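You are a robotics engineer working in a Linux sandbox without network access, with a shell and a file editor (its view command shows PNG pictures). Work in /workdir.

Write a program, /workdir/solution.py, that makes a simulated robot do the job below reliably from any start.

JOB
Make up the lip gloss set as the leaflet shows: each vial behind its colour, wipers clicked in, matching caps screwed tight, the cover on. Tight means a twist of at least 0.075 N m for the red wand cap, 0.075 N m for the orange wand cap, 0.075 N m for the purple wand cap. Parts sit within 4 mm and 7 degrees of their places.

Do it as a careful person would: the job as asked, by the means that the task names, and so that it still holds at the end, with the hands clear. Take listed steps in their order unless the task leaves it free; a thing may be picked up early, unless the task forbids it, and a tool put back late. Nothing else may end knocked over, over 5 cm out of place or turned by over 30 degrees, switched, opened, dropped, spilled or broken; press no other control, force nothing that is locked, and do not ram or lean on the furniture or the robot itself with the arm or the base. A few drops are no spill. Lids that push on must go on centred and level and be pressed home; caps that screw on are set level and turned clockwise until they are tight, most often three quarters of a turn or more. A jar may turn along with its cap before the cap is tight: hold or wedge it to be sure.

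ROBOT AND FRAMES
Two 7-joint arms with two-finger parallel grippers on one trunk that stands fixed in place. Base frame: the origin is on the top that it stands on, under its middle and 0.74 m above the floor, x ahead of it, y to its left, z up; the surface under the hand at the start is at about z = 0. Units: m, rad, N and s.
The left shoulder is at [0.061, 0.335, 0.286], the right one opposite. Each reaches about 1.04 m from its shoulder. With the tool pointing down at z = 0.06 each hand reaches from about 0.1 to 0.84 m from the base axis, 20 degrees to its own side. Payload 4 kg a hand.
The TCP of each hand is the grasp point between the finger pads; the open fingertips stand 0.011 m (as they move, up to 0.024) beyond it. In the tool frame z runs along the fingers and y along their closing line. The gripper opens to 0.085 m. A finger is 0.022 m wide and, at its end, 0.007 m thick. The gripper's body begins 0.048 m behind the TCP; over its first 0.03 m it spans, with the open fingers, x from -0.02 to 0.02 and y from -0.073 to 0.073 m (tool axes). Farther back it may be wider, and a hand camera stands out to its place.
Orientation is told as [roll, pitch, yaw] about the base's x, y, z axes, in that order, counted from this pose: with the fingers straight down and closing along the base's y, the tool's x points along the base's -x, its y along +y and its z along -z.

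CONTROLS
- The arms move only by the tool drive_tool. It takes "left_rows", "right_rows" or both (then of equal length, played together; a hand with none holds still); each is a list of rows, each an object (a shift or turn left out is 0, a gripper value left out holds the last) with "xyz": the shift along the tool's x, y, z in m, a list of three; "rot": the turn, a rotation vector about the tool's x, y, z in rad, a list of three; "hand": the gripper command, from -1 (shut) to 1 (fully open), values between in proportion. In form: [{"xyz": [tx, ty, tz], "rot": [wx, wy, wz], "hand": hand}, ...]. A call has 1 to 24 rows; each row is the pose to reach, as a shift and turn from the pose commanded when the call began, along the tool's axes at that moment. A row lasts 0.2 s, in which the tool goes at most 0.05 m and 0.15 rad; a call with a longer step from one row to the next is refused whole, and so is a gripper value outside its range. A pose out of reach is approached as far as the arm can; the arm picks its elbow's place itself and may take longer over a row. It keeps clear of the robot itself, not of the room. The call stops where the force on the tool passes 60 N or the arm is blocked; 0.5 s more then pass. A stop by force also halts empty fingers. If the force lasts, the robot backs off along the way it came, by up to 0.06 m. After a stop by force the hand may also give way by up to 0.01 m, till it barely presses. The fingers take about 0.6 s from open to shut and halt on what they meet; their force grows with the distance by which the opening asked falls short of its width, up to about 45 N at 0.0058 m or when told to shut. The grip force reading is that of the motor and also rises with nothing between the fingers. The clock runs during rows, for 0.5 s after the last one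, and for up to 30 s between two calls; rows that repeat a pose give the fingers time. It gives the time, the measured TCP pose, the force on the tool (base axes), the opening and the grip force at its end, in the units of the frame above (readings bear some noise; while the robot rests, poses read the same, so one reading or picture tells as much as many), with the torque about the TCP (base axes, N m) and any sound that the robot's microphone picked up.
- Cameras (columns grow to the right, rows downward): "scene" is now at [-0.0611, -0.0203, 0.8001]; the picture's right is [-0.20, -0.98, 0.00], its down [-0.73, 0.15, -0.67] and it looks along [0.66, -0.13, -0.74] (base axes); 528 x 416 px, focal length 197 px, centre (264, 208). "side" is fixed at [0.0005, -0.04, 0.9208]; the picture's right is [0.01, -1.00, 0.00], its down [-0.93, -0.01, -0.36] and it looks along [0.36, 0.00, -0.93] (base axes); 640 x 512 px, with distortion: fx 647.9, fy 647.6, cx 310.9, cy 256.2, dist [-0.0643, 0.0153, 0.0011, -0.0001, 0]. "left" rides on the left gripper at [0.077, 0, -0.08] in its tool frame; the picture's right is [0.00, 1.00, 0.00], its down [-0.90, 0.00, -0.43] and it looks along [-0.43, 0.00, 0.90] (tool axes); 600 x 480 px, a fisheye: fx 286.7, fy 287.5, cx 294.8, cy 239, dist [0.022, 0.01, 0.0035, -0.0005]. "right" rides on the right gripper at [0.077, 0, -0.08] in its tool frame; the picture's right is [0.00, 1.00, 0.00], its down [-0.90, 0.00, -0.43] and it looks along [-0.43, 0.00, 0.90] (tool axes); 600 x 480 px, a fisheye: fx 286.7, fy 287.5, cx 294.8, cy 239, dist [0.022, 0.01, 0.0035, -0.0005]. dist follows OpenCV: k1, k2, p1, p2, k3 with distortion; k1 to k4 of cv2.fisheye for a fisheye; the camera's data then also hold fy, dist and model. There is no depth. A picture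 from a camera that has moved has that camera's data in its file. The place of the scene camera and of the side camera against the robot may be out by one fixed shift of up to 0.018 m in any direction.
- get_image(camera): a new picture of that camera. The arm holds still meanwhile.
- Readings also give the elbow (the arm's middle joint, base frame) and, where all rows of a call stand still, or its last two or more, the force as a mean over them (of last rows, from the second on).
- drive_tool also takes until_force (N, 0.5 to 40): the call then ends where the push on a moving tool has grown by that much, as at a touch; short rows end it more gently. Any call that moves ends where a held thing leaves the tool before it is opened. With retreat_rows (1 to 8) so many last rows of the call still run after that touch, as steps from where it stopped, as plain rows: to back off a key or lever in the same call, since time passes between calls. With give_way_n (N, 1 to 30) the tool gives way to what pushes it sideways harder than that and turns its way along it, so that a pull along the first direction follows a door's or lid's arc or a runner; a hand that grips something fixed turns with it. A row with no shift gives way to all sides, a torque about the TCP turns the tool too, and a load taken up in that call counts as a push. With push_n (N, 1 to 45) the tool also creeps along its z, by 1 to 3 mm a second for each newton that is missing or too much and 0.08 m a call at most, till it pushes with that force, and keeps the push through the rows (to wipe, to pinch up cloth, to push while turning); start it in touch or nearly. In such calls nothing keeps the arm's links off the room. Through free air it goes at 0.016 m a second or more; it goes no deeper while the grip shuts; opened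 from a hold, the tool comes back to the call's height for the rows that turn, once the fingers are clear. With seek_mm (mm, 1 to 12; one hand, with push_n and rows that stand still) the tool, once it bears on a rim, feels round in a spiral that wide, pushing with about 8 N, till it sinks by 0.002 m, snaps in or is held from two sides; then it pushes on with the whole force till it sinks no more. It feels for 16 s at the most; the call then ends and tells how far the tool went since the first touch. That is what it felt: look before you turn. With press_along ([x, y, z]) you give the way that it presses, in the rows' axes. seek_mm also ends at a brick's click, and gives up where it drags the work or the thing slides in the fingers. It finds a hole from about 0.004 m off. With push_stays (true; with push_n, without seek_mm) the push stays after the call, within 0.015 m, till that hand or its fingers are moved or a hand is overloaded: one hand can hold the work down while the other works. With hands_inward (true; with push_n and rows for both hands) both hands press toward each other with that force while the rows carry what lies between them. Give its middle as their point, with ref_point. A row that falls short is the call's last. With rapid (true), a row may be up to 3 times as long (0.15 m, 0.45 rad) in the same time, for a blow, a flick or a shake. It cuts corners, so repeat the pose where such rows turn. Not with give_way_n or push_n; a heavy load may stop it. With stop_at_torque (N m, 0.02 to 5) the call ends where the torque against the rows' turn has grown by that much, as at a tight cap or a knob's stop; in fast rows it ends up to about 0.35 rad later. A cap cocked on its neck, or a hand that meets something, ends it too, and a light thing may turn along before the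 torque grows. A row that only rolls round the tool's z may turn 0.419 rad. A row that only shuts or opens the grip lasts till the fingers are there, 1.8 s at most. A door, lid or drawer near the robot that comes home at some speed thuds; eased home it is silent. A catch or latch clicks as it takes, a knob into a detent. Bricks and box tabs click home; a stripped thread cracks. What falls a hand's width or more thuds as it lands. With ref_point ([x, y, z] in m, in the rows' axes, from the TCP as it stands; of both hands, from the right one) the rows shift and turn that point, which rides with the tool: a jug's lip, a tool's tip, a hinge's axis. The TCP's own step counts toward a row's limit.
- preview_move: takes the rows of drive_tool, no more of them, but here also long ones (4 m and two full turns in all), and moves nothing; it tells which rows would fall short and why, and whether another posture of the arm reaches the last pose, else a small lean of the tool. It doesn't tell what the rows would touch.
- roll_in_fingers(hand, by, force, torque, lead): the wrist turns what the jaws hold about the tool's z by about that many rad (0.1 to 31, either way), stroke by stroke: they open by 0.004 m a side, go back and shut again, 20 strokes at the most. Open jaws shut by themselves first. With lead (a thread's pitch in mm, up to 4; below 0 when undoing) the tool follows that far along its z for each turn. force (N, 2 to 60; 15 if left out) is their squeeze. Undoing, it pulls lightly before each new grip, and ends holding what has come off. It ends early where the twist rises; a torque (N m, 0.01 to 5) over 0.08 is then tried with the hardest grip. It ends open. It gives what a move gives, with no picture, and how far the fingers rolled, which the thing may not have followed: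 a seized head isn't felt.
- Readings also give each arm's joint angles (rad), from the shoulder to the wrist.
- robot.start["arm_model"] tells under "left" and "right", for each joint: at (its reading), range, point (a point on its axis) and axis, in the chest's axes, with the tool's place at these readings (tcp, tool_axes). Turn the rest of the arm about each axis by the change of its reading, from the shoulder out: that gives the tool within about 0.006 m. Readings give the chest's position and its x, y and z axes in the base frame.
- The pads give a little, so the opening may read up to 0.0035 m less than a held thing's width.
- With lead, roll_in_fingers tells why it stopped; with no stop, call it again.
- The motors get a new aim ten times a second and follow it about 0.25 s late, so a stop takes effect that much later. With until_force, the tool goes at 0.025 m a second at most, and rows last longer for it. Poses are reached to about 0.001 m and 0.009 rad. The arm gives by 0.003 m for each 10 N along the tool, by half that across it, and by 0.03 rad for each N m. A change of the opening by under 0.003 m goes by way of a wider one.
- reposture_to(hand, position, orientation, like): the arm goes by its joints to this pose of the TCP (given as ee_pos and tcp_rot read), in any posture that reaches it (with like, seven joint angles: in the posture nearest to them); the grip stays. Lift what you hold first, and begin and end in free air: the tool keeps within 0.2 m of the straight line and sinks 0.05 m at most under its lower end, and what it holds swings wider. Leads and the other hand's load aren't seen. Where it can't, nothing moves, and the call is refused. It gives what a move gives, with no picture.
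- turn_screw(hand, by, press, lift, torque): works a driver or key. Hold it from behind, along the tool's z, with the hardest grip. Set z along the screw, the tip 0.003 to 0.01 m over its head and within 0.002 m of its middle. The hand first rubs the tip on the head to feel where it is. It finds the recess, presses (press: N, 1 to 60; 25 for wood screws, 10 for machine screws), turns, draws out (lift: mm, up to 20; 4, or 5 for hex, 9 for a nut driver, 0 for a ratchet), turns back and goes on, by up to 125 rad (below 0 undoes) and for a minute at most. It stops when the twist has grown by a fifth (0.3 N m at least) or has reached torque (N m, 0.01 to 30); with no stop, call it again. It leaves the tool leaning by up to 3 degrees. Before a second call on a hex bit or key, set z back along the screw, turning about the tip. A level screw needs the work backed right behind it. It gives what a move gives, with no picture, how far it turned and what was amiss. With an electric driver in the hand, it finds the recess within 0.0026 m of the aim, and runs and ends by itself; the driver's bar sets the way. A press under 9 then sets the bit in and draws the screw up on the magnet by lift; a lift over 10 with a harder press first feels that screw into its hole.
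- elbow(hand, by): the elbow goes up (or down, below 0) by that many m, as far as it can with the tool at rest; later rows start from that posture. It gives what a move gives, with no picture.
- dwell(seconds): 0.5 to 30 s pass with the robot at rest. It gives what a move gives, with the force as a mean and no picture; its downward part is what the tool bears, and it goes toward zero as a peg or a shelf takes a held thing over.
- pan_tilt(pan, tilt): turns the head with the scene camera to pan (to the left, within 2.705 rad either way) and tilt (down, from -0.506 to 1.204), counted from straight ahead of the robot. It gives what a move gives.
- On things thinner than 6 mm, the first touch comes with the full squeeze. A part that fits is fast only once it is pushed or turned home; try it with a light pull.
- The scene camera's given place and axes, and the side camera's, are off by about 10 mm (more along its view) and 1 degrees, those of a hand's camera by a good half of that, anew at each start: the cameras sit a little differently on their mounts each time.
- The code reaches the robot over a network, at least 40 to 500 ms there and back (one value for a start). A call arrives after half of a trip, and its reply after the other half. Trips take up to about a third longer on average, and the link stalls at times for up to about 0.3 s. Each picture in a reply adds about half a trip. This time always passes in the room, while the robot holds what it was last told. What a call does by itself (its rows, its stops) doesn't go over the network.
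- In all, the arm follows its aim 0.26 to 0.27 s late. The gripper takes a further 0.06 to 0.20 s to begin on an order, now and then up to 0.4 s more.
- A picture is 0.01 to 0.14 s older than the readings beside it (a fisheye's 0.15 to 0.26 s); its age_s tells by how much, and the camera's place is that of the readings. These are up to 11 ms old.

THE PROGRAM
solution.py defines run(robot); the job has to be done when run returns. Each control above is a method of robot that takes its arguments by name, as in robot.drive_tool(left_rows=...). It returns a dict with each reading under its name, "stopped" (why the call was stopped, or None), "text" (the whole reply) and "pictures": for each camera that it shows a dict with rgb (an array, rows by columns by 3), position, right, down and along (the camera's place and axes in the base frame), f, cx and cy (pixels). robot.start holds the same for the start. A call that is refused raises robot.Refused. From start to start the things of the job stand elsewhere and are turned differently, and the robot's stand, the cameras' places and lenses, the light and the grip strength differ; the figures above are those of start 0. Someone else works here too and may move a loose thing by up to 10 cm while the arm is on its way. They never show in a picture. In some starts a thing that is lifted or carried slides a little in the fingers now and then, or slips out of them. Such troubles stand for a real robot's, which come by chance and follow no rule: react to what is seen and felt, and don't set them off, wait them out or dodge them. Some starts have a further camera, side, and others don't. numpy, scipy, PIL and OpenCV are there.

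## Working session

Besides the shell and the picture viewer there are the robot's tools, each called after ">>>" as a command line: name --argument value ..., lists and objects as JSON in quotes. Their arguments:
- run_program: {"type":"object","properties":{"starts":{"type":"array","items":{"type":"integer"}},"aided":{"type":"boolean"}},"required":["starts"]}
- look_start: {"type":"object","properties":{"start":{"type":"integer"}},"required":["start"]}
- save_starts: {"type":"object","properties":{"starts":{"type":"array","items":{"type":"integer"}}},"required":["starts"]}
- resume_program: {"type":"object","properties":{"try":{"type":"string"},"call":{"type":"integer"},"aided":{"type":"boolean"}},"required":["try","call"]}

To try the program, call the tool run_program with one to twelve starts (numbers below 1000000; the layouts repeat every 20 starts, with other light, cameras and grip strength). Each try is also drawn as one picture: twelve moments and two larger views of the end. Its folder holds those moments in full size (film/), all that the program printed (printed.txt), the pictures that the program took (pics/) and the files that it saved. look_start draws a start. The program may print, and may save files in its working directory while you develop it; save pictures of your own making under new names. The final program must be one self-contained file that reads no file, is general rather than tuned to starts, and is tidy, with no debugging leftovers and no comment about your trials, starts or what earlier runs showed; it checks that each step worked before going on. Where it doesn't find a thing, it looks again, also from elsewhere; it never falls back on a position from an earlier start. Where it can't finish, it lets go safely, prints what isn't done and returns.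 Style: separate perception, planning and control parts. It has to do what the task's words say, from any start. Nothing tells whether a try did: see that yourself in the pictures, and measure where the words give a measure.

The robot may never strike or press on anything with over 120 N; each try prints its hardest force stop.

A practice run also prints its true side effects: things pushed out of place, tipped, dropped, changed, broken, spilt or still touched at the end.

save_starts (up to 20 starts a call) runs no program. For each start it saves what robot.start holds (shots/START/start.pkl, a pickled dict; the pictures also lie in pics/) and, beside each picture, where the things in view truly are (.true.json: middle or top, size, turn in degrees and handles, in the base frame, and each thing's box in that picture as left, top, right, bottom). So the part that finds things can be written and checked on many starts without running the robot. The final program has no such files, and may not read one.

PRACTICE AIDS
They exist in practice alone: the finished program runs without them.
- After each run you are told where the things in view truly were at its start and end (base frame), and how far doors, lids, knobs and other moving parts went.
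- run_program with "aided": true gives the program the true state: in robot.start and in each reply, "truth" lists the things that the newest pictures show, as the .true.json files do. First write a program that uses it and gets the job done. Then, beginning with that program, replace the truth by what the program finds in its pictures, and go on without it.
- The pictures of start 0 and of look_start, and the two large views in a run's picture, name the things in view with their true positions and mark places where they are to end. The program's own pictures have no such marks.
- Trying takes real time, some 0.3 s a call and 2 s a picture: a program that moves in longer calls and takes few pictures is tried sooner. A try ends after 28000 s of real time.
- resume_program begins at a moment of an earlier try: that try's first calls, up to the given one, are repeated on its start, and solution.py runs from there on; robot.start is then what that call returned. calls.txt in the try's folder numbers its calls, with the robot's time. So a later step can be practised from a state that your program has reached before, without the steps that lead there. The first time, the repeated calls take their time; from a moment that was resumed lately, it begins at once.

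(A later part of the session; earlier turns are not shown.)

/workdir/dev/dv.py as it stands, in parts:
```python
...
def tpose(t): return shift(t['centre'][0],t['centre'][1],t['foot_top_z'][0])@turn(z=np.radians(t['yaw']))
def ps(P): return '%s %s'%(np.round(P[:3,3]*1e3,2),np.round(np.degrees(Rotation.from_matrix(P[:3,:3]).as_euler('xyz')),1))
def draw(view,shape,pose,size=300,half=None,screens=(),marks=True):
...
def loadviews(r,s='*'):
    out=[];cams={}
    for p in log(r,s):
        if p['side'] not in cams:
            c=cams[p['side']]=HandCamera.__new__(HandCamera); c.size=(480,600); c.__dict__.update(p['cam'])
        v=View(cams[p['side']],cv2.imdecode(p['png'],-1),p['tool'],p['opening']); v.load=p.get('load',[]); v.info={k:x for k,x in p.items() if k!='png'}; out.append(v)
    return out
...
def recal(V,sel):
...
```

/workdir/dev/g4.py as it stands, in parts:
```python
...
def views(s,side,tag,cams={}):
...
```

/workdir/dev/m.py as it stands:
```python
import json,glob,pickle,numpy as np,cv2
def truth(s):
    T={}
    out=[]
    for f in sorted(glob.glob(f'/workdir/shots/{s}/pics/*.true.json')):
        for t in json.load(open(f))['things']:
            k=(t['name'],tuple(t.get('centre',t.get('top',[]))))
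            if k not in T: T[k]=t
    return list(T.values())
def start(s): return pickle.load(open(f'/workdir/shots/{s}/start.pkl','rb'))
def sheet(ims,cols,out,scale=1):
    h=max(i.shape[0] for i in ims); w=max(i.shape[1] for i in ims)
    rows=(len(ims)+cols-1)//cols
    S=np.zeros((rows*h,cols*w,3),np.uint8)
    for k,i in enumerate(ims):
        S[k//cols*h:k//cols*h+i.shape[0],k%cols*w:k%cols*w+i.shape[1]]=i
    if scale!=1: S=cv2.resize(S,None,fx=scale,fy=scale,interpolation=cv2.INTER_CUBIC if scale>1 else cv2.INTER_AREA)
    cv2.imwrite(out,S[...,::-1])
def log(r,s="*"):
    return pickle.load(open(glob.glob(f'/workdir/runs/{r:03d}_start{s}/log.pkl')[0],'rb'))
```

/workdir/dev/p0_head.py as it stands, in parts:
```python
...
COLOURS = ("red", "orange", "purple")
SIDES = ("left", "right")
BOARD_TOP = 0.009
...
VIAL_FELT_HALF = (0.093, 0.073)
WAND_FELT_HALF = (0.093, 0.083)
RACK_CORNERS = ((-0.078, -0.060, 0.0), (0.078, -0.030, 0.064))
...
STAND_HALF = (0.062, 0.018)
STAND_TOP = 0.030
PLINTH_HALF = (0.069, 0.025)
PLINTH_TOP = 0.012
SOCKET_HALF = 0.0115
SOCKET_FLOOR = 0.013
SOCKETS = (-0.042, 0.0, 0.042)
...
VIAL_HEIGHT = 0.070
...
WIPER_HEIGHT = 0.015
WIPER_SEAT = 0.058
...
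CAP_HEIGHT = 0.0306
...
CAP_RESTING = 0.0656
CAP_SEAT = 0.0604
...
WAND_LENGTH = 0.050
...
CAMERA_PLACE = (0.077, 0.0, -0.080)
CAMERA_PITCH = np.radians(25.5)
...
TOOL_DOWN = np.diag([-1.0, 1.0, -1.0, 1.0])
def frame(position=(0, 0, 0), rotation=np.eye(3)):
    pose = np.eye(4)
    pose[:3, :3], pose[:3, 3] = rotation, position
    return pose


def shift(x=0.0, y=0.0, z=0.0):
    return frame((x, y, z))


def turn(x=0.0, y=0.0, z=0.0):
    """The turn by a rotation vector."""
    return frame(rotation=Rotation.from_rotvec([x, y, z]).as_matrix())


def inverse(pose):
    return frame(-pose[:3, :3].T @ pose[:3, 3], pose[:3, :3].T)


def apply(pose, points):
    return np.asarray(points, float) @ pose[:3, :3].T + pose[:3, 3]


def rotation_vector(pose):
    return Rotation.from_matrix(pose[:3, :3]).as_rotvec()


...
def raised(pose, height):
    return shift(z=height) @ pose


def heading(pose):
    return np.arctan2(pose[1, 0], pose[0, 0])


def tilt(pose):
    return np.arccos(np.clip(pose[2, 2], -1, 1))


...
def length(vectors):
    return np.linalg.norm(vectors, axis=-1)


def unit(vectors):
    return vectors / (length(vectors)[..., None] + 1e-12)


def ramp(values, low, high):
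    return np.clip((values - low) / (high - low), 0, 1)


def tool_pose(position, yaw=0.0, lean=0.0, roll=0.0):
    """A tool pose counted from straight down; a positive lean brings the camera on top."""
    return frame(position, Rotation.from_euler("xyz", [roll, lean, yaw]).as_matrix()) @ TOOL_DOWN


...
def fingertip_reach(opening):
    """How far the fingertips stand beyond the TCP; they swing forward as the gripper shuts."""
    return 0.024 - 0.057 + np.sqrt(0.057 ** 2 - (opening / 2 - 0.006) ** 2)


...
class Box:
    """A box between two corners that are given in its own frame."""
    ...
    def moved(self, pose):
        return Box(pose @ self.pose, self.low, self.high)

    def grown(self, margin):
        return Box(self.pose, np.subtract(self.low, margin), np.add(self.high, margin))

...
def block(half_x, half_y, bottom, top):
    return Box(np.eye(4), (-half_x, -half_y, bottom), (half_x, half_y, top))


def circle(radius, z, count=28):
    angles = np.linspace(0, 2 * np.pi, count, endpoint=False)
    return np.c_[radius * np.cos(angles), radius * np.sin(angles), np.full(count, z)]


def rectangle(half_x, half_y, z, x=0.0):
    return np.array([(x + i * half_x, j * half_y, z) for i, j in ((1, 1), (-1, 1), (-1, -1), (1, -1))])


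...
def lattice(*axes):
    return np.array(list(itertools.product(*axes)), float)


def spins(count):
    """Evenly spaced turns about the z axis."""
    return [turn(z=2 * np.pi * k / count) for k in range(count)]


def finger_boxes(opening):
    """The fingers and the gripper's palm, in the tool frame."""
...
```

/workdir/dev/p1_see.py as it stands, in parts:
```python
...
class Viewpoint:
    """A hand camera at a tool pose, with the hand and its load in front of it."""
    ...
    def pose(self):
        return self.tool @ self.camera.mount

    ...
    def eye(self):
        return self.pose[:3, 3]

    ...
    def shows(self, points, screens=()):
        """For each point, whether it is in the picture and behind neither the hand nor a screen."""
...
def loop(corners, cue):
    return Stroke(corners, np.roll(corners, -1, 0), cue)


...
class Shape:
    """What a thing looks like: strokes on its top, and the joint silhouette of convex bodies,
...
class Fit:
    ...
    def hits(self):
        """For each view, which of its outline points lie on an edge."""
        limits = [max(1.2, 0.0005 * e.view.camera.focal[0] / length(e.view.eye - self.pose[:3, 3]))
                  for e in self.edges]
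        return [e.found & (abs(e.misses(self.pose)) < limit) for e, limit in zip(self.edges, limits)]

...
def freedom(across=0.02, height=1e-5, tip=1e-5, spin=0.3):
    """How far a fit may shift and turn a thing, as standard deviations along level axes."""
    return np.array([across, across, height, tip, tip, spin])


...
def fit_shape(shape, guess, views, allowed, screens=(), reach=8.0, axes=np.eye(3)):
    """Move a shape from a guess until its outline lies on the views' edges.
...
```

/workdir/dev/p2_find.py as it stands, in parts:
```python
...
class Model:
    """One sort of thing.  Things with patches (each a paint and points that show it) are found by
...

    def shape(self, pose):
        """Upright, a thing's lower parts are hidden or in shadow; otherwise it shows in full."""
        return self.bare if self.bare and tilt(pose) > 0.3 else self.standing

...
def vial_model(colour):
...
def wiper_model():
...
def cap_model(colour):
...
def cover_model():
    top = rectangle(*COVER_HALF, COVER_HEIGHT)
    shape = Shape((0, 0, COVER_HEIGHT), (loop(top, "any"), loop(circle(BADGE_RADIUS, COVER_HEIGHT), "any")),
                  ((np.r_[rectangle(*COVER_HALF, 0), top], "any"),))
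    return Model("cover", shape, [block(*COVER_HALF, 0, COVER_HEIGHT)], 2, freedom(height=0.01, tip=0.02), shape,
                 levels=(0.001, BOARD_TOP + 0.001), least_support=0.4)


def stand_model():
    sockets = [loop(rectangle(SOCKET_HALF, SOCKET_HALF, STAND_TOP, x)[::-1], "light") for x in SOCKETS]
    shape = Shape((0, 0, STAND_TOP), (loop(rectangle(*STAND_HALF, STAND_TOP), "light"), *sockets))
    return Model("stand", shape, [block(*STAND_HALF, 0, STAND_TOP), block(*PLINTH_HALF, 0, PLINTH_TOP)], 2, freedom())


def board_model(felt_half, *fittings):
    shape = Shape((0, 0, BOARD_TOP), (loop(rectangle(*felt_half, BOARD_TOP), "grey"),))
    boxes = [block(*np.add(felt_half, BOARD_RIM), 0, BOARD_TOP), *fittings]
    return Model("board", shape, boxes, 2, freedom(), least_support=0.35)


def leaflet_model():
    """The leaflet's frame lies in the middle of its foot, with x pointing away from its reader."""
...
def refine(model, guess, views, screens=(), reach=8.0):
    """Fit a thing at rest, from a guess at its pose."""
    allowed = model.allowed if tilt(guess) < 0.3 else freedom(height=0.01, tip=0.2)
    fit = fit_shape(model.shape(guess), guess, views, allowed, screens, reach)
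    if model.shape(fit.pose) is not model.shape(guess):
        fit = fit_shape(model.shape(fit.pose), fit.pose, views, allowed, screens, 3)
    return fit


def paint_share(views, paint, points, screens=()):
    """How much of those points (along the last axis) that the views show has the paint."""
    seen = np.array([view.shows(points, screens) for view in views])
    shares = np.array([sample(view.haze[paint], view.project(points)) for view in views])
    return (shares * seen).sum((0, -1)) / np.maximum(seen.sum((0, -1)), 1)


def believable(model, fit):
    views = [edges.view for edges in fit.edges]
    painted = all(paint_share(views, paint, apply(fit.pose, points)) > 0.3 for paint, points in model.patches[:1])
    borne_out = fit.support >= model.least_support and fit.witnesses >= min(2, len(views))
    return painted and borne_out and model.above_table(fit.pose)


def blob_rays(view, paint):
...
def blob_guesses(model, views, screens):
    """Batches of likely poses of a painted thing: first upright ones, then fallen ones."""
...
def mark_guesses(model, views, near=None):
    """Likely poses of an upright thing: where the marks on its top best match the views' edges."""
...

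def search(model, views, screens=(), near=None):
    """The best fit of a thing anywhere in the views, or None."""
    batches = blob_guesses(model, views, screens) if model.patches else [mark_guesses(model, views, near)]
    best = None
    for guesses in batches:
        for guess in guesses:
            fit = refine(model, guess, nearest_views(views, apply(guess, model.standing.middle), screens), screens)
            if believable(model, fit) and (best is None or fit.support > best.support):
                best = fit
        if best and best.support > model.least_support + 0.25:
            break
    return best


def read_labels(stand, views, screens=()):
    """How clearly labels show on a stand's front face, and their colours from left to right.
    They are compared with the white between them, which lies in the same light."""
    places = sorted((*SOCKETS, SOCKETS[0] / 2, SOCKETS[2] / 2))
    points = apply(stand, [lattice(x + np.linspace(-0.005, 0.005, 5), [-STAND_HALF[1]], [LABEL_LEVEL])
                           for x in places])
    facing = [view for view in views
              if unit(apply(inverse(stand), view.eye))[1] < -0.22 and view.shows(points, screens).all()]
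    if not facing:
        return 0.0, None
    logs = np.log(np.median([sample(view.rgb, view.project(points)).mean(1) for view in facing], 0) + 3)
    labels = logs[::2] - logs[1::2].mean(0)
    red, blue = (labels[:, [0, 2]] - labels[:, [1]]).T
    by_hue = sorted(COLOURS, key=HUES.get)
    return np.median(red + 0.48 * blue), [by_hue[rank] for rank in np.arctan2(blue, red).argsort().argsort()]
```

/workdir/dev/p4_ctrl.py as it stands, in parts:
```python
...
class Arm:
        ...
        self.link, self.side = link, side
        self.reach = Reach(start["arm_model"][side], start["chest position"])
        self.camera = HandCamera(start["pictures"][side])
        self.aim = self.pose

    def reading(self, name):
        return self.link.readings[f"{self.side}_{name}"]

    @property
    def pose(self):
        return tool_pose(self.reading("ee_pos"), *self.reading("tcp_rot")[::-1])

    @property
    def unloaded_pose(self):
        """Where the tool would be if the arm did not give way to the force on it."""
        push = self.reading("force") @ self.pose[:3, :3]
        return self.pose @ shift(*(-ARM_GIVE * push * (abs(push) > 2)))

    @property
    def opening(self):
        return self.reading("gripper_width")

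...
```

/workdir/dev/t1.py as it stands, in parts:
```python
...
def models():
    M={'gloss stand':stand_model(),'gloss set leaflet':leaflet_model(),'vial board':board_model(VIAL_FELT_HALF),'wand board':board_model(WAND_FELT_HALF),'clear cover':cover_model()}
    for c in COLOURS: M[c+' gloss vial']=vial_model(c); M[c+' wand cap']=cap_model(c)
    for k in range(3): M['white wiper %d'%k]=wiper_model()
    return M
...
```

View /workdir/view/a.png

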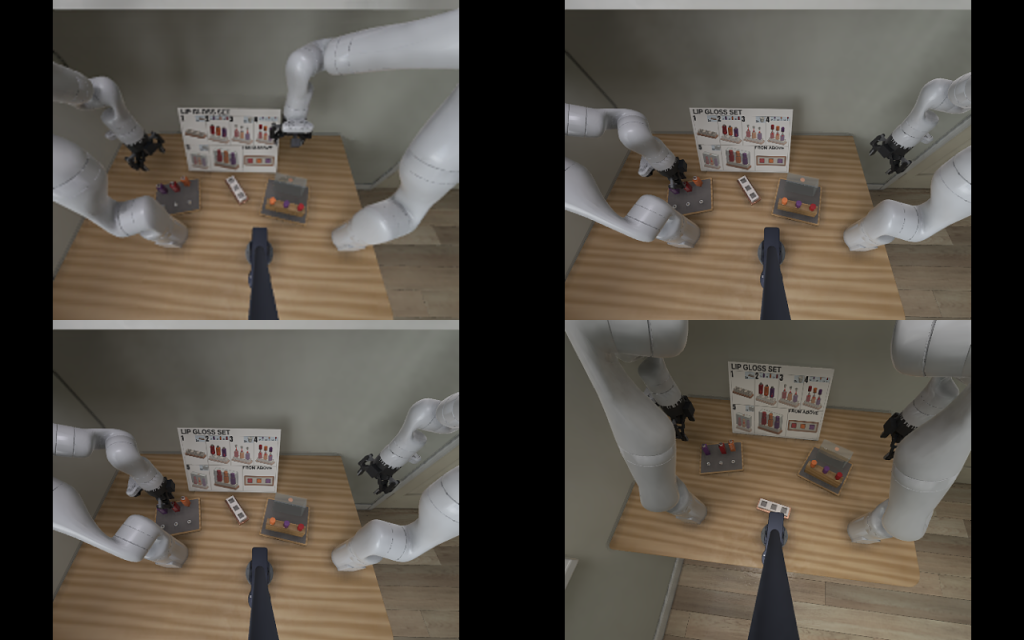

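```bash
cd /workdir/dev && cat > t5.py <<'E'
from t1 import *
NOM=shift(*CAMERA_PLACE) @ turn(y=-CAMERA_PITCH) @ turn(z=np.pi / 2)
for r,s in ((11,0),(11,7),(11,9),(10,3),(10,4),(10,14)):
    V=loadviews(r,s); T={t['name']:t for v in V[::-1] for t in v.info['truth']}
    V=[v for v in V[:26] if 'survey' in v.info['who']] if r==11 else V[:6]+V[10:14]
    for v in V: v.camera.mount=NOM
    m=leaflet_model(); g=mark_guesses(m,V)
    print(r,s,len(V),'leaflet',[(apply(p,(.0965,0,.133))-T['gloss set leaflet']['centre'])[:2]*1e3 for p in g[:1]],np.degrees(heading(g[0])),T['gloss set leaflet']['yaw']+90)
    m=stand_model(); out=[]
    t0=time.time()
    for v in V:
        f=fit_shape(m.standing,mark_guesses(m,[v])[0],[v],freedom(height=.01,tip=.02))
        out.append('%d/%.2f:%.0f'%(f.hits[0].sum(),f.support,length(f.pose[:2,3]-T['gloss stand']['centre'][:2])*1e3))
    print('   ',*out,'%.1fs'%(time.time()-t0))
V=loadviews(9,5); ims=[]
for k in (15,16,17,18,19):
    v=V[k]; T={t['name']:t for t in v.info['truth']}
    if 'gloss stand' not in T: continue
    S_=tpose(T['gloss stand']); scr=[block(.011,.011,0,.104).moved(S_@shift(x)) for x in SOCKETS]
    f=refine(stand_model(),S_,[v],scr); print(k,v.info['side'],ps(v.tool),ps(f.pose),f.support,len(f.hits[0])); ims.append(draw(v,stand_model().standing,f.pose,400,screens=scr))
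sheet(ims,3,'/workdir/view/a.png')
E
python3 t5.py
```

```text
11 0 12 leaflet [array([ 6.49, -7.68])] -1.0 0.0
    98/0.53:274 112/1.00:2 52/0.54:8 146/1.00:2 69/0.64:183 43/0.52:332 62/0.46:124 126/1.00:5 121/1.00:5 152/1.00:5 64/1.00:5 71/0.52:321 9.9s
11 7 12 leaflet [array([6.49, 3.68])] 1.0 0.0
    21/0.15:366 69/0.65:17 176/1.00:2 124/0.92:2 83/0.42:264 89/0.44:589 103/1.00:2 142/1.00:1 173/1.00:1 167/1.00:1 124/0.62:1 73/0.42:299 7.9s
11 9 12 leaflet [array([0.49, 4.68])] 1.0 0.0
    59/0.40:238 124/1.00:3 116/0.62:4 169/0.87:3 86/0.69:260 66/0.32:538 80/0.40:323 129/1.00:7 121/0.64:8 179/0.93:7 65/0.47:307 56/0.43:324 7.6s
10 3 10 leaflet [array([8.44, 8.63])] -2.0 -3.0
    143/1.00:9 84/0.47:847 37/0.34:524 64/0.39:515 66/0.40:426 85/0.65:451 122/1.00:9 48/0.48:366 56/0.35:351 27/0.17:430 6.7s
10 4 10 leaflet [array([ 2.5, -6. ])] 0.0 0.0
    69/0.39:410 53/0.38:325 60/0.50:323 82/0.55:282 111/1.00:4 156/1.00:4 55/0.36:327 39/0.32:193 120/1.00:3 155/1.00:3 4.8s
10 14 10 leaflet [array([ 3.49, -5.68])] -1.0 -1.0
    61/0.40:194 42/0.40:288 44/0.35:263 60/0.50:154 138/0.95:4 147/0.84:165 143/0.97:9 177/1.00:9 167/0.99:9 171/1.00:8 5.1s
15 right [ 447.9 -145.   212.2] [-179.8    0.4   80.4] [296. 173.   0.] [  0.   0. 148.] 0.0 0
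16 right [298.3 172.4 207.8] [-179.5   -0.1  148.1] [295.27 172.19   0.  ] [ -0.    0.  152.6] 0.4056603773584906 106
17 left [330.8 359.8 201.8] [-179.9    0.2   90. ] [296.4  174.64   0.  ] [  0.    0.  148.2] 0.75 40
18 right [297.4 172.7 130.2] [-179.7    0.   148.7] [294.54 169.66   0.  ] [  0.   -0.  148.6] 0.5641025641025641 78
19 right [297.2 173.3 111.3] [-179.9    0.3  148.7] [294.34 169.97  -0.  ] [  0.    0.  148.6] 0.6352941176470588 85
```

View /workdir/view/a.png

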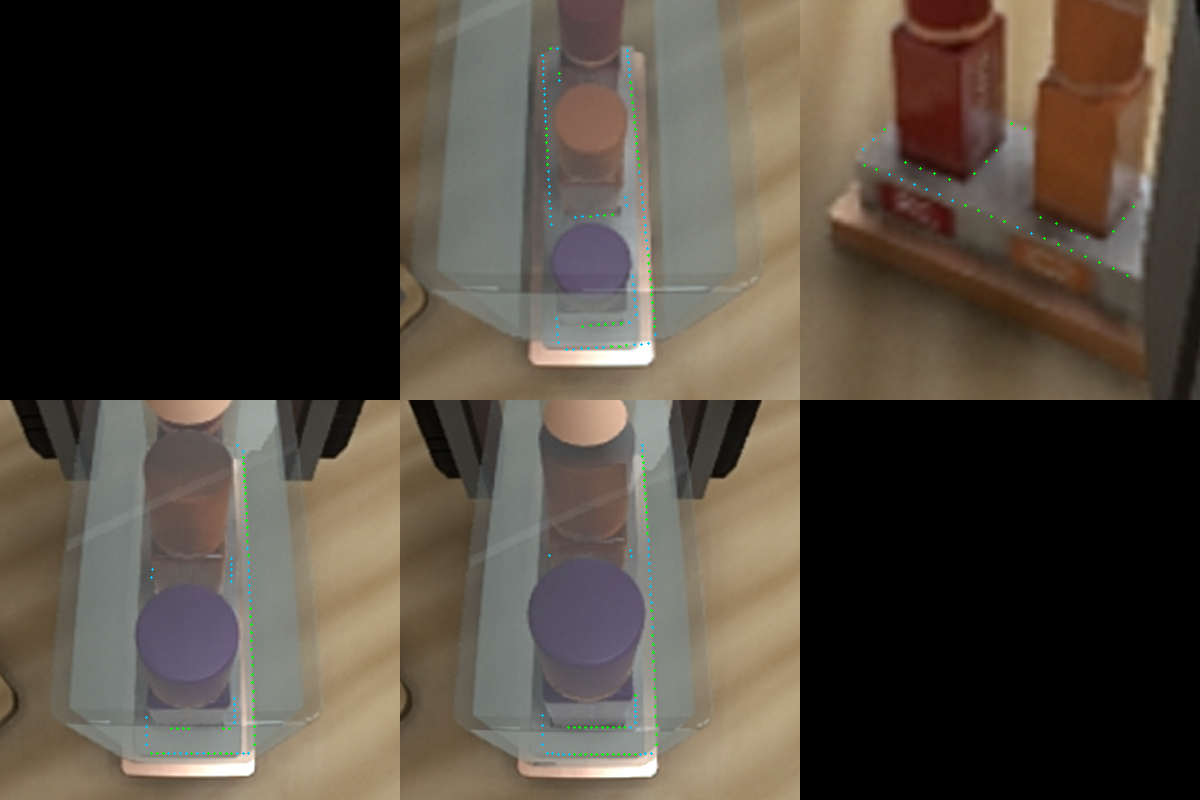

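```bash
cd /workdir/dev && cat > t6.py <<'E'
from t1 import *
sock=[loop(rectangle(SOCKET_HALF, SOCKET_HALF, STAND_TOP, x)[::-1], "light") for x in SOCKETS]
def sh(cue,pl): return Shape((0,0,STAND_TOP),(loop(rectangle(*STAND_HALF, STAND_TOP), cue),*sock,*([loop(rectangle(*PLINTH_HALF,PLINTH_TOP),'any')] if pl else [])))
SH={'light':sh('light',0),'light+p':sh('light',1),'grey+p':sh('grey',1),'any+p':sh('any',1)}
rng=np.random.default_rng(0)
for r,s in ((11,0),(11,7),(11,9),(6,5),(9,5)):
    V=loadviews(r,s)
    if r==11: recal(V,[v for v in V[:26] if 'calib' in v.info['who'] or V.index(v) in (9,11,21,23)]); V=V[:26]
    if r==9: V=V[9:12]+[V[16]]
    t=[t for v in V for t in v.info['truth'] if t['name']=='gloss stand'][0]; P=tpose(t)
    V=[v for v in V if length(v.eye-P[:3,3])<.33 and v.shows(apply(P,[[0,0,.03]]))[0]]
    def scr(v):
        out=[block(.011,.011,0,.104 if r==9 else .07).moved(tpose(t)) for t in v.info['truth'] if 'gloss vial' in t['name']]
        return out
    P=fit_shape(SH['light'],P,V[:10] if r!=9 else V[:3],freedom(),scr(V[0]),3).pose
    for n,shp in SH.items():
        E=[];U=[]
        for v in V[:34]:
            f=fit_shape(shp,P@shift(*rng.normal(0,.001,2)),[v],freedom(),scr(v)); E.append(length(apply(f.pose,[[-.06,0,0],[.06,0,0]])-apply(P,[[-.06,0,0],[.06,0,0]])).max()*1e3);U.append(f.support)
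        print(r,s,'%-8s'%n,len(E),'err med %.2f p90 %.2f max %.2f'%(np.median(E),np.percentile(E,90),max(E)),'sup med %.2f min %.2f'%(np.median(U),min(U)))
E
python3 t6.py | grep -v ^cal
```

```text
11 0 light    16 err med 0.22 p90 0.34 max 0.47 sup med 1.00 min 0.78
11 0 light+p  16 err med 0.25 p90 0.34 max 0.43 sup med 0.89 min 0.79
11 0 grey+p   16 err med 0.24 p90 0.33 max 0.39 sup med 0.90 min 0.81
11 0 any+p    16 err med 0.24 p90 0.33 max 0.34 sup med 0.91 min 0.81
11 7 light    18 err med 0.20 p90 0.34 max 0.48 sup med 0.99 min 0.62
11 7 light+p  18 err med 0.20 p90 0.34 max 0.42 sup med 0.91 min 0.68
11 7 grey+p   18 err med 0.19 p90 0.35 max 0.41 sup med 0.91 min 0.71
11 7 any+p    18 err med 0.20 p90 0.34 max 0.64 sup med 0.92 min 0.84
11 9 light    16 err med 0.21 p90 0.42 max 1.60 sup med 0.92 min 0.62
11 9 light+p  16 err med 0.27 p90 0.55 max 0.86 sup med 0.84 min 0.72
11 9 grey+p   16 err med 0.28 p90 0.55 max 0.82 sup med 0.86 min 0.76
11 9 any+p    16 err med 0.30 p90 0.50 max 0.59 sup med 0.92 min 0.84
6 5 light    34 err med 0.58 p90 3.32 max 4.57 sup med 0.79 min 0.49
6 5 light+p  34 err med 0.48 p90 0.99 max 1.43 sup med 0.78 min 0.60
6 5 grey+p   34 err med 0.48 p90 1.11 max 1.43 sup med 0.85 min 0.67
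6 5 any+p    34 err med 0.42 p90 1.17 max 1.42 sup med 0.91 min 0.76
9 5 light    4 err med 4.45 p90 5.96 max 6.58 sup med 0.64 min 0.44
9 5 light+p  4 err med 0.44 p90 0.77 max 0.88 sup med 0.76 min 0.63
9 5 grey+p   4 err med 0.38 p90 1.11 max 1.41 sup med 0.91 min 0.69
9 5 any+p    4 err med 0.59 p90 2.67 max 3.45 sup med 0.88 min 0.63
```

```bash
cd /workdir/dev && python3 - <<'E'
p=open('p2_find.py').read()
p=p.replace('''    shape = Shape((0, 0, STAND_TOP), (loop(rectangle(*STAND_HALF, STAND_TOP), "light"), *sockets))
''','''    plinth = loop(rectangle(*PLINTH_HALF, PLINTH_TOP), "any")
    shape = Shape((0, 0, STAND_TOP), (loop(rectangle(*STAND_HALF, STAND_TOP), "grey"), *sockets, plinth))
''')
p=p.replace('''    return Model("stand", shape, [block(*STAND_HALF, 0, STAND_TOP), block(*PLINTH_HALF, 0, PLINTH_TOP)], 2, freedom())
''','''    boxes = [block(*STAND_HALF, 0, STAND_TOP), block(*PLINTH_HALF, 0, PLINTH_TOP)]
    return Model("stand", shape, boxes, 2, freedom(), shape, least_support=0.6)
''')
p=p.replace('''    if model.shape(fit.pose) is not model.shape(guess):
        fit = fit_shape(model.shape(fit.pose), fit.pose, views, allowed, screens, 3)
    return fit
''','''    if model.shape(fit.pose) is not model.shape(guess):
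        fit = fit_shape(model.shape(fit.pose), fit.pose, views, allowed, screens, 3)
    if 1e-3 < tilt(fit.pose) < 1.5 * model.allowed[3]:
        middle = model.standing.middle
        upright = shift(*apply(fit.pose, middle) - middle) @ turn(z=heading(fit.pose))
        fit = fit_shape(model.standing, upright, views, model.allowed * (1, 1, 1, 1e-4, 1e-4, 1), screens, 2)
    return fit


def refine_held(model, guess, view):
    """Fit a thing between the fingers, where it may have slid down or swivelled."""
    axes = turn(z=np.arctan2(-view.tool[0, 1], view.tool[1, 1]))[:3, :3]
    slid = np.array([0.0001, 0.0001, 0.005, 0.002, 0.002, 0.002])
    swivelled = np.array([0.002, 0.0001, 0.005, 0.002, 0.1, 0.002])
    close, loose = (max((fit_shape(model.bare, raised(guess, -slide), [view], allowed, (), reach, axes)
                         for slide in (0, 0.004, 0.008)), key=lambda fit: fit.support)
                    for allowed, reach in ((slid, 8), (swivelled, 16)))
    return loose if loose.support > close.support + 0.15 else close
''')
p=p.replace('''def search(model, views, screens=(), near=None):
    """The best fit of a thing anywhere in the views, or None."""
    batches = blob_guesses(model, views, screens) if model.patches else [mark_guesses(model, views, near)]
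    best = None
    for guesses in batches:
''','''def guess_batches(model, views, screens, expected, near):
    if expected is not None:
        yield [expected]
    if model.patches:
        yield from blob_guesses(model, views, screens)
    else:
        yield mark_guesses(model, views, near)


def search(model, views, screens=(), expected=None, near=None):
    """The best fit of a thing, at its expected pose or anywhere else in the views, or None."""
    best = None
    for guesses in guess_batches(model, views, screens, expected, near):
''')
p=p.replace("if best and best.support > model.least_support + 0.25:","if best and best.support > model.sure_support:")
p=p.replace('''    def shape(self, pose):
''','''    @property
    def sure_support(self):
        return 0.5 + self.least_support / 2

    def shape(self, pose):
''')
p=p.replace('''def read_labels(''','''def sight_stand(model, view, near=None):
    """Fit the stand in one view of a camera whose mount is still in doubt."""
    allowed = freedom(height=0.01, tip=0.02)
    return max((fit_shape(model.standing, guess, [view], allowed) for guess in mark_guesses(model, [view], near)),
               key=lambda fit: fit.support)


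def read_labels(''')
open('p2_find.py','w').write(p)
E
git init -q . 2>/dev/null; mv p3_plan.py old/p3_plan_b.py; mv p4_ctrl.py old/p4_ctrl_b.py; tail -c 200 p2_find.py | cat -A | tail -3
cat > p3_scene.py <<'E'
# ======================================================================================
# Perception: what is known of the scene
# ======================================================================================

NEAREST_LEAFLET = shift(0.33, -0.04)


@dataclass(eq=False)
class Thing:
    """A thing with its pose, which is None while it is lost or held, and the views that showed it."""
    name: str
    model: Model
    pose: np.ndarray = None
    views: tuple = ()
    last_place: tuple = (0.3, 0.0, 0.0)

    @property
    def middle(self):
        return apply(self.pose, self.model.standing.middle)

    @property
    def boxes(self):
        return [box.moved(self.pose) for box in self.model.boxes]


def room_boxes(leaflet):
    """The robot's fixed parts, the shelf over the leaflet, and the walls behind it and to its left."""
    x, y = leaflet[:2, 3]
    shoulders = [block(0.055, 0.055, 0, 0.34).moved(shift(0.061, side * 0.335)) for side in (1, -1)]
    corners = [((-0.2, -0.045, 0), (0.05, 0.045, 0.9)), ((x - 0.02, -1, 0.64), (1, 1, 1)),
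               ((x + 0.22, -1, 0), (1, 1, 1)), ((-1, y + 0.60, 0), (1, 1, 1))]
    return shoulders + [Box(np.eye(4), low, high) for low, high in corners]


class Scene:
    """The things of the job, kept up to date from views."""

    def __init__(self):
        self.leaflet = Thing("leaflet", leaflet_model(), NEAREST_LEAFLET)
        self.stand = Thing("stand", stand_model())
        self.vials = {colour: Thing(f"{colour} vial", vial_model(colour)) for colour in COLOURS}
        self.wipers = {colour: Thing("wiper", wiper_model()) for colour in COLOURS}
        self.caps = {colour: Thing(f"{colour} cap", cap_model(colour)) for colour in COLOURS}
        self.cover = Thing("cover", cover_model())
        self.vial_board = Thing("vial board", board_model(VIAL_FELT_HALF))
        self.wand_board = Thing("wand board", board_model(WAND_FELT_HALF, Box(np.eye(4), *RACK_CORNERS)))
        self.parts = [*self.vials.values(), *self.caps.values(), *self.wipers.values(), self.cover]
        self.room = room_boxes(NEAREST_LEAFLET)
        self.seated = {}

    def known(self):
        things = (self.leaflet, self.stand, *self.parts, self.vial_board, self.wand_board)
        return [thing for thing in things if thing.pose is not None]

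    def screens(self, thing):
        """Boxes that may hide a thing; the leaflet's are wide enough to blot out its pictures."""
        return [box.grown(0.012 if other is self.leaflet else 0.0005)
                for other in self.known() if other not in (thing, self.cover)
                for box in other.boxes if box.high[2] != BOARD_TOP]

    def put(self, thing, pose, views=()):
        """Note a thing's pose; what is seated in the stand moves with it."""
        if thing.pose is not None and thing.model.symmetry == 2 and thing.pose[:3, 0] @ pose[:3, 0] < 0:
            pose = pose @ turn(z=np.pi)
        thing.pose, thing.views = pose, tuple(views)
        thing.last_place = thing.middle
        if thing is self.stand:
            for part, seat in self.seated.items():
                part.pose = pose @ seat

    def seat(self, thing):
        self.seated[thing] = inverse(self.stand.pose) @ thing.pose

    def lose(self, thing):
        self.seated.pop(thing, None)
        thing.pose = None

    def locate(self, thing, views, near=None, sure=False):
        """Find a thing in views and note its pose.  Returns whether it was found."""
        fit = search(thing.model, views, self.screens(thing), thing.pose, near)
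        if fit is None or (sure and fit.support < thing.model.sure_support):
            return False
        self.put(thing, fit.pose, [edges.view for edges in fit.edges])
        return True

    def locate_all(self, views):
        self.locate(self.leaflet, views)
        for part in self.parts:
            self.locate(part, views)
        for board, parts in ((self.vial_board, self.vials), (self.wand_board, self.caps)):
            near = np.median([part.last_place for part in parts.values()], 0)
            if self.locate(board, views, near) and apply(inverse(board.pose), near)[1] > 0:
                board.pose = board.pose @ turn(z=np.pi)

    def missing(self, thing, views):
        """Whether views that show a thing's place fail to show the thing there."""
        shape, screens = thing.model.shape(thing.pose), self.screens(thing)
        fit = fit_shape(shape, thing.pose, views, freedom(0.0003, 0.0003, spin=0.003), screens, 2)
        return len(np.concatenate(fit.hits)) >= 16 and fit.support < thing.model.least_support

    def review(self, views, place):
        """Follow those things around a place that have been moved."""
        for thing in self.known():
            if length((thing.middle - place)[:2]) < 0.17 and thing not in self.seated and self.missing(thing, views):
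                self.locate(thing, views, thing.middle, sure=True)

    def confirm(self, thing, view):
        """Whether a new view still shows a thing in its place; if so it joins the fit of its pose."""
        if self.missing(thing, [view]):
            return False
        self.put(thing, refine(thing.model, thing.pose, [*thing.views, view], self.screens(thing), 3).pose, thing.views)
        return True


E
cat > p4_plan.py <<'E'
# ======================================================================================
# Planning: reach and clearance
# ======================================================================================

UPPER_ARM, FOREARM, HAND_LENGTH = 0.421, 0.3143, 0.3095
WRIST_SPAN = (0.262, 0.715)
JOINT_LIMITS = np.array([2.9, 2.1, 2.9, 2.5, 2.9, 1.95, 2.9])
SWIVELS = (0.0, 0.35, -0.35, 0.7, -0.7)
LINK_RADII = np.array([0.055, 0.055, 0.075, 0.06, 0.055, 0.055, 0.055, 0.055])
TALLEST_PART = 0.115
TRAVEL_FLOOR = 0.127
TABLE = Box(np.eye(4), (-1, -1, -1), (1, 1, 0))


def hand_boxes(opening):
    """The whole hand with its wrist and its camera, in the tool frame."""
    camera = Box(np.eye(4), (0.04, -0.025, -0.13), (0.11, 0.025, -0.062))
    return [*finger_boxes(opening), block(0.045, 0.045, -0.36, -0.078), camera]


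class Solid:
    """Boxes stacked into arrays, for quick tests of distance."""

    def __init__(self, boxes):
        self.axes = np.array([box.pose[:3, :3].T for box in boxes])
        self.middles = np.array([apply(box.pose, np.add(box.low, box.high) / 2) for box in boxes])
        self.halves = np.array([np.subtract(box.high, box.low) / 2 for box in boxes])

    def distance(self, points):
        beyond = abs(np.einsum("bij,pbj->pbi", self.axes, points[:, None] - self.middles)) - self.halves
        return length(np.maximum(beyond, 0)).min(1)

    def lowest(self, pose):
        return (apply(pose, self.middles)[:, 2] - (abs(self.axes @ pose[2, :3]) * self.halves).sum(1)).min()

    def aloft(self, pose):
        """The pose, raised as far as needed to pass over all the parts."""
        return raised(pose, max(0.0, TRAVEL_FLOOR - self.lowest(pose)))

    def gap(self, pose, other):
        """The gap, by separating axes, between this solid at a pose and another; below zero if they overlap."""
        mine, theirs = np.broadcast_arrays((self.axes @ pose[:3, :3].T)[:, None], other.axes)
        crossed = np.cross(mine[:, :, :, None], theirs[:, :, None]).reshape(*mine.shape[:2], 9, 3)
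        axes = np.concatenate([mine, theirs, unit(crossed + 1e-6 * mine[:, :, :1])], 2)
        apart = abs(axes @ (other.middles - apply(pose, self.middles)[:, None])[..., None])
        apart -= abs(axes @ mine.swapaxes(2, 3)) @ self.halves[:, None, :, None]
        apart -= abs(axes @ theirs.swapaxes(2, 3)) @ other.halves[..., None]
        return apart.max((2, 3)).min()


def roll_bend_roll(pose, sense):
    """A turn as three angles about z, y and z, with the middle one of the given sign."""
    return (np.arctan2(sense * pose[1, 2], sense * pose[0, 2]), sense * tilt(pose),
            np.arctan2(sense * pose[2, 1], -sense * pose[2, 0]))


class Reach:
    """An arm's kinematics."""

    def __init__(self, model, chest):
        self.shoulder = np.add(chest, [*model["point"][0][:2], model["point"][1][2]])
        sign = -np.sign(model["axis"][0][2])
        self.signs = np.array([-sign, 1, sign, 1, sign, 1, sign])
        self.park = tool_pose((0.31, 0.42 * sign, 0.17), -2.0 * sign)

    def bearing(self, point):
        return np.arctan2(point[1] - self.shoulder[1], point[0] - self.shoulder[0])

    def wrist(self, tool):
        return tool[:3, 3] - HAND_LENGTH * tool[:3, 2] - self.shoulder

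    def posture(self, tool, swivel=0.0):
        """The joint angles for a tool pose, with the elbow swivelled from its highest place."""
        wrist = self.wrist(tool)
        bend = np.clip((wrist @ wrist - UPPER_ARM ** 2 - FOREARM ** 2) / (2 * UPPER_ARM * FOREARM), -1, 1)
        elbow = np.arccos(bend)
        lift = np.arctan2(length(wrist[:2]), wrist[2]) - np.arctan2(FOREARM * np.sin(elbow), UPPER_ARM + FOREARM * bend)
        upper = turn(*swivel * unit(wrist)) @ turn(z=np.arctan2(wrist[1], wrist[0])) @ turn(y=lift)
        hand = inverse(upper @ turn(y=elbow)) @ tool @ turn(z=np.pi)
        return self.signs * (*roll_bend_roll(upper, np.copysign(1, -upper[2, 0])), elbow,
                             *roll_bend_roll(hand, np.copysign(1, hand[0, 2])))

    def chain(self, joints):
        """The tool pose, and points along the links that go with LINK_RADII."""
        q = self.signs * joints
        elbow = shift(*self.shoulder) @ turn(z=q[0]) @ turn(y=q[1]) @ shift(z=UPPER_ARM)
        wrist = elbow @ turn(z=q[2]) @ turn(y=q[3]) @ shift(z=FOREARM)
        tool = wrist @ turn(z=q[4]) @ turn(y=q[5]) @ turn(z=q[6] + np.pi) @ shift(z=HAND_LENGTH)
        return tool, np.r_[np.linspace(self.shoulder, elbow[:3, 3], 6)[3:5], np.linspace(elbow[:3, 3], wrist[:3, 3], 6)]

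    def strain(self, tool, joints):
        """How awkward a posture is; infinite where it is out of reach."""
        span, twist = length(self.wrist(tool)), abs(joints[6])
        if not WRIST_SPAN[0] < span < WRIST_SPAN[1] or (abs(joints) > JOINT_LIMITS).any():
            return np.inf
        return 0.1 * twist + ramp(twist, 2.1, 2.9) + ramp(span, 0.29, WRIST_SPAN[0]) + ramp(span, 0.55, 0.72)


class Space:
    """The free room around one arm with a given hand and load."""

    def __init__(self, reach, body, obstacles):
        self.reach, self.body, self.obstacles = reach, Solid(body), Solid(obstacles)

    def link_gap(self, points):
        return (self.obstacles.distance(points) - LINK_RADII).min()

    def posture(self, tool):
        """Joint angles for a pose that keep the links clear, with their strain; or None and infinity."""
        for swivel in SWIVELS:
            joints = self.reach.posture(tool, swivel)
            strain = self.reach.strain(tool, joints)
            if strain == np.inf:
                break
            if self.link_gap(self.reach.chain(joints)[1]) > 0:
                return joints, strain + abs(swivel)
        return None, np.inf

    def cost(self, tool):
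        """How hard it is to bring the tool straight down to a pose; infinite where it can't be done."""
        strain = max(self.posture(tool)[1], self.posture(self.body.aloft(tool))[1])
        gap = self.body.gap(tool, self.obstacles) if strain < np.inf else 0.0
        return strain + 2 * ramp(gap, 0.005, 0) + 0.5 * ramp(gap, 0.015, 0) if gap > 0.0005 else np.inf

    def gap(self, joints):
        tool, points = self.reach.chain(joints)
        return min(self.link_gap(points), self.body.gap(tool, self.obstacles), self.body.lowest(tool) - TALLEST_PART)

    def passable(self, start, end):
        gaps = [self.gap(joints) for joints in np.linspace(start, end, 14)]
        return min(gaps) > min(0, gaps[0], gaps[-1]) - 0.004

    def hubs(self, start, end):
        """Postures by way of which a blocked move may succeed."""
        halfway = self.body.aloft(self.reach.chain((start + end) / 2)[0])
        drawn_in = [shift(-0.06 * k) @ raised(halfway, 0.01) for k in range(3)]
        for tool in (*drawn_in, self.body.aloft(self.reach.park)):
            joints = self.posture(tool)[0]
            if joints is not None:
                yield joints
                yield from (np.r_[joints[:6], other[6]] for other in (start, end))
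        yield from (np.r_[start[:6], end[6]], np.r_[end[:6], start[6]])

    def route(self, start, goal):
        """Postures that lead by straight lines in the joints to a pose, or None."""
        end = self.posture(goal)[0]
        if end is None:
            return None
        if self.passable(start, end):
            return [end]
        return next(([hub, end] for hub in self.hubs(start, end)
                     if self.passable(start, hub) and self.passable(hub, end)), None)


# ======================================================================================
# Planning: grips, seats and viewpoints
# ======================================================================================

@dataclass
class Grip:
    """A way to hold a thing.  The middle of the fingertips lies at a height on the thing's axis, or
    shy of it; the hand leans from that axis and is turned about it by so many degrees."""
    width: float
    height: float
    lean: float = 0.0
    shy: float = 0.0
    yaw: float = 0.0
    play: float = 0.014
    squeeze: float = 0.004

    @property
    def opening(self):
        return self.width + self.play

    def tools(self):
        """The tool's poses in the thing's frame, with the camera on either side."""
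        tool = turn(z=np.radians(self.yaw)) @ tool_pose((self.shy, 0, self.height), 0, np.radians(self.lean))
        return [tool @ shift(z=-fingertip_reach(self.width)) @ spin for spin in spins(2 if self.lean else 1)]


GRIPS = {
    "vial": [Grip(0.022, *hold) for hold in ((0.032,), (0.034, 20, -0.003), (0.037, 35, -0.004), (0.046, 45),
                                             (0.030, 135))],
    "wiper": [Grip(0.0144, *hold, squeeze=0.0035)
              for hold in ((0.0065,), (0.0065, 20), (0.0075, 35, 0.0015), (0.0075, 35, 0.0036), (0.008, 45, 0.0024),
                           (0.006, 135, 0.003))],
    "cap": [Grip(0.022, *hold) for hold in ((0.008,), (0.009, 20, -0.003), (0.011, 35, -0.003), (0.014, 45))],
    "cover": [Grip(0.042, *hold, play=0.018, squeeze=0.005) for hold in ((0.068,), (0.079, 20), (0.086, 35))],
    "stand": [Grip(0.036, height, lean, shy, squeeze=0.007)
              for height, lean in ((0.015, 0), (0.019, 25), (0.022, 45)) for shy in (0, 0.03)]
    + [Grip(0.061, height, lean, yaw=90, play=0.011, squeeze=0.007) for height, lean in ((0.02, 0), (0.027, 35))],
}


@dataclass
class Seat:
    """Where a part ends, in the stand's frame, and three heights above that place: the one where it
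    enters, the one where the close fit begins, and the highest at which it may be let go."""
    pose: np.ndarray
    entry: float
    catch: float
    rest: float

    def holds(self, stand, pose):
        offset = inverse(stand @ self.pose) @ pose
        return length(offset[:2, 3]) < 0.003 and -0.003 < offset[2, 3] < self.rest and tilt(offset) < 0.25


def vial_seat(socket):
    depth = STAND_TOP - SOCKET_FLOOR
    return Seat(shift(socket, 0, SOCKET_FLOOR), depth, depth, 0.004)


def wiper_seat(socket):
    depth = VIAL_HEIGHT - WIPER_SEAT
    return Seat(shift(socket, 0, SOCKET_FLOOR + WIPER_SEAT), depth, depth, 0.009)


def cap_seat(socket):
    depth = WIPER_SEAT + WIPER_HEIGHT - CAP_SEAT
    return Seat(shift(socket, 0, SOCKET_FLOOR + CAP_SEAT), depth + WAND_LENGTH, depth, CAP_RESTING - CAP_SEAT + 0.0025)


def cover_seat():
    return Seat(shift(z=PLINTH_TOP), SOCKET_FLOOR + CAP_SEAT + CAP_HEIGHT - PLINTH_TOP, STAND_TOP - PLINTH_TOP, 0.004)


def equivalents(model, pose):
    """The poses in which a thing is the same as in this one; for a round thing, two have y level."""
    if model.symmetry > 4:
        pose = shift(*pose[:3, 3]) @ turn(z=np.arctan2(pose[1, 2], pose[0, 2] + 1e-6)) @ turn(y=tilt(pose))
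    return [pose @ spin for spin in spins(model.symmetry)]


@dataclass
class Pick:
    cost: float
    arm: "Arm"
    grip: Grip
    tool: np.ndarray


class Planner:
    """Chooses hands, grips and viewpoints.  While one arm works, the other is parked."""

    def __init__(self, scene, arms):
        self.scene, self.arms = scene, arms
        self.spurned = []

    def space(self, arm, opening=None, load=None, ignored=()):
        obstacles = [box for thing in self.scene.known() if thing not in ignored for box in thing.boxes]
        obstacles += [TABLE, *self.scene.room, *(box.grown(0.012) for box in self.scene.leaflet.boxes)]
        for other in self.arms:
            if other is not arm:
                points = other.reach.chain(other.reach.posture(other.reach.park))[1]
                obstacles += [block(0.06, 0.06, -0.06, 0.06).moved(shift(*point)) for point in points]
                obstacles += [box.grown(0.015).moved(other.reach.park) for box in hand_boxes(other.opening)]
        body = hand_boxes(arm.opening if opening is None else opening) + (arm.load_boxes if load is None else load)
        return Space(arm.reach, body, obstacles)

    def distaste(self, tool):
        """A penalty for tool poses like those that have led to a setback."""
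        return 1.5 * sum(length(tool[:3, 3] - other[:3, 3]) < 0.03 and length(rotation_vector(inverse(other) @ tool)) < 0.3
                         for other in self.spurned)

    def easiest(self, space, tools):
        """The cheapest of some tool poses to come down to, with its cost."""
        costs = [space.cost(tool) + self.distaste(tool) + 3 * abs(tool[2, 1]) + 2 * (1 + tool[2, 2])
                 if tool[2, 2] < -0.5 and abs(tool[2, 1]) < 0.6 else np.inf for tool in tools]
        return min(costs), tools[np.argmin(costs)]

    def placing(self, arm, thing, held, opening, goal):
        """The cost and the tool pose of setting down a thing that is held in a given way."""
        hosts = [other for other in self.scene.seated if length(other.pose[:2, 3] - goal[:2, 3]) < 0.005]
        return self.easiest(self.space(arm, opening, [], [thing, *hosts]),
                            [pose @ inverse(held) for pose in equivalents(thing.model, goal)])

    def pick(self, thing, goal):
        """The easiest way to take up a thing so that it can be set down at a goal, or None."""
        best = Pick(np.inf, None, None, None)
        for grip, arm in itertools.product(GRIPS[thing.model.kind], self.arms):
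            space = self.space(arm, grip.opening, [], [thing])
            for grasp in grip.tools():
                cost, tool = self.easiest(space, [pose @ grasp for pose in equivalents(thing.model, thing.pose)])
                cost += length(arm.reach.wrist(tool))
                if cost < best.cost:
                    cost += self.placing(arm, thing, inverse(grasp), grip.opening, goal)[0]
                if cost < best.cost:
                    best = Pick(cost, arm, grip, tool)
        return best if best.arm else None

    def overhead(self, thing, height, opening, arms, twist=0.0):
        """An arm and a pose, straight down with the fingertips at a height on a thing's axis, or None.
        The twist is the turn from the middle of the wrist's range that would suit best."""
        place = (*thing.middle[:2], height + fingertip_reach(opening))
        for arm in arms:
            space = self.space(arm, opening, [], [other for other in self.scene.known()
                                                  if length(other.middle[:2] - place[:2]) < 0.005])
            tools = {extra: tool_pose(place, arm.reach.bearing(place) + np.pi + twist + extra)
                     for extra in np.linspace(-3, 3, 13)}
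            cost, extra = min((space.cost(tool) + self.distaste(tool) + 0.3 * abs(extra), extra)
                              for extra, tool in tools.items())
            if cost < np.inf:
                return arm, tools[extra]
        return None

    def viewpoint(self, arm, points, screens, cost, height=0.14):
        """The cost and the tool pose of the cheapest viewpoint that shows some points."""
        space, middle = self.space(arm), np.mean(points, 0)
        offsets = np.linspace(-0.2, 0.2, 11)
        tools = [arm.pose] if space.body.lowest(arm.pose) > TALLEST_PART else []
        for spin in spins(12):
            above = space.body.aloft(shift(*middle[:2], height) @ spin @ TOOL_DOWN)
            tools += [shift(*offset) @ above for offset in lattice(offsets, offsets)]
        costs, best = [cost(tool) for tool in tools], (np.inf, None)
        for k in np.argsort(costs):
            if costs[k] >= best[0]:
                break
            total = costs[k] + 0.5 * space.posture(tools[k])[1] + self.distaste(tools[k])
            if total < best[0] and space.body.gap(tools[k], space.obstacles) > 0.01:
                seen = Viewpoint(arm.camera, tools[k], arm.opening, arm.load_boxes).shows(points, screens)
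                total += 6 * (1 - seen.mean())
                if total < best[0] and seen.any():
                    best = total, tools[k]
        return best

    def close_view(self, arms, points, screens, views):
        """An arm and a pose that show some points from near by and from another side than the views do."""
        middle = np.mean(points, 0)

        def cost_for(arm):
            here = arm.pose

            def cost(tool):
                camera = tool @ arm.camera.mount
                sight = middle - camera[:3, 3]
                parallax = min((length(unit(sight) - unit(middle - view.eye)) for view in views), default=1.0)
                effort = 2 * length(tool[:3, 3] - here[:3, 3]) + 0.2 * length(tool[:3, 0] - here[:3, 0])
                return 10 * length(sight) + 2 * (1 - unit(sight) @ camera[:3, 2]) + 3 * ramp(parallax, 0.6, 0) + effort
            return cost

        options = [(*self.viewpoint(arm, points, screens, cost_for(arm)), arm) for arm in arms]
        _, tool, arm = min(options, key=lambda option: option[0])
        return arm, tool

    def calibration_views(self, arm):
        """Poses that show the stand from different sides and heights, with the hand turned in between."""
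        stand = self.scene.stand
        points = apply(stand.pose, rectangle(*STAND_HALF, STAND_TOP))
        for twist, aside, height in ((1.6, 0.1, 0.14), (0.8, -0.1, 0.19), (0.0, 0.0, 0.14), (-0.8, 0.1, 0.19),
                                     (-1.6, -0.1, 0.14)):
            yaw = arm.reach.bearing(stand.middle) + np.pi + twist * arm.reach.signs[6]
            ideal = tool_pose((*stand.middle[:2], height), yaw) @ shift(-0.02, aside)
            tool = self.viewpoint(arm, points, self.scene.screens(stand), height=height, cost=lambda tool: (
                15 * length(tool[:3, 3] - ideal[:3, 3]) + 2 * length(tool[:3, 0] - ideal[:3, 0])))[1]
            if tool is not None:
                yield tool

    def workable(self, stand):
        """Whether both hands can come straight down on all the sockets of a stand at this pose."""
        ignored = [self.scene.stand, *self.scene.seated]
        for arm in self.arms:
            space = self.space(arm, 0.034, [], ignored)
            for socket, height in itertools.product(SOCKETS[::2], (0.07, 0.2)):
                place = apply(stand, (socket, 0, height))
                yaws = arm.reach.bearing(place) + np.pi + np.array([-1, 0, 1])
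                if length(place[:2]) < 0.15 or min(space.cost(tool_pose(place, yaw)) for yaw in yaws) > 1.5:
                    return False
        return True

    def free_places(self, thing, attitude):
        """Poses on the bare table for a thing, given by its pose at the origin, the nearest first."""
        body, obstacles = Solid(thing.model.boxes), self.space(self.arms[0], ignored=[thing, *self.scene.seated]).obstacles
        places = lattice(np.arange(0.16, 0.45, 0.02), np.arange(-0.3, 0.31, 0.02), np.radians([0, 30, -30, 60, -60, 90]))
        for x, y, yaw in sorted(places, key=lambda p: length(p[:2] - thing.middle[:2]) + 0.03 * abs(p[2])):
            pose = shift(x, y) @ turn(z=yaw) @ attitude
            if all(body.gap(shift(*step) @ pose, obstacles) > 0 for step in circle(0.025, 0.004, 6)):
                yield pose


E
```

```text
    return np.median(red + 0.48 * blue), [by_hue[rank] for rank in np.arctan2(blue, red).argsort().argsort()]$
$
$
```

```bash
cd /workdir/dev && rm -rf .git && cat > t7.py <<'E'
from dv import *
for s in range(20):
    st=start(s); T={t['name']:t for t in truth(s)}
    lf=T['gloss set leaflet']; L=shift(*lf['centre'][:2])@turn(z=np.radians(lf['yaw']+90))@shift(-.0965)
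    obs=room_boxes(L)+[b.moved(L) for b in leaflet_model().boxes]
    out=[]
    for side in SIDES:
        R=Reach(st['arm_model'][side],st['chest position']); q=np.array(st[side+'_joint angles'])
        sp=Space(R,hand_boxes(.085),obs); tool,pts=R.chain(q)
        e=R.posture(R.park); g=[sp.gap(x) for x in np.linspace(q,e,20)]
        out.append('%s tcp %s elb %s g0 %3.0f min %3.0f'%(side[0],np.round(np.array(st[side+'_ee_pos'])*100).astype(int),np.round(pts[2]*100).astype(int),g[0]*1e3,min(g)*1e3))
        assert length(tool[:3,3]-st[side+'_ee_pos'])<.012
    print('%2d'%s,'foot',np.round(L[:2,3]*100).astype(int),*out)
E
python3 t7.py
```

```text
Traceback (most recent call last):
  File "/workdir/dev/t7.py", line 12, in <module>
    assert length(tool[:3,3]-st[side+'_ee_pos'])<.012
           ^^^^^^^^^^^^^^^^^^^^^^^^^^^^^^^^^^^^^^^^^^
AssertionError
```

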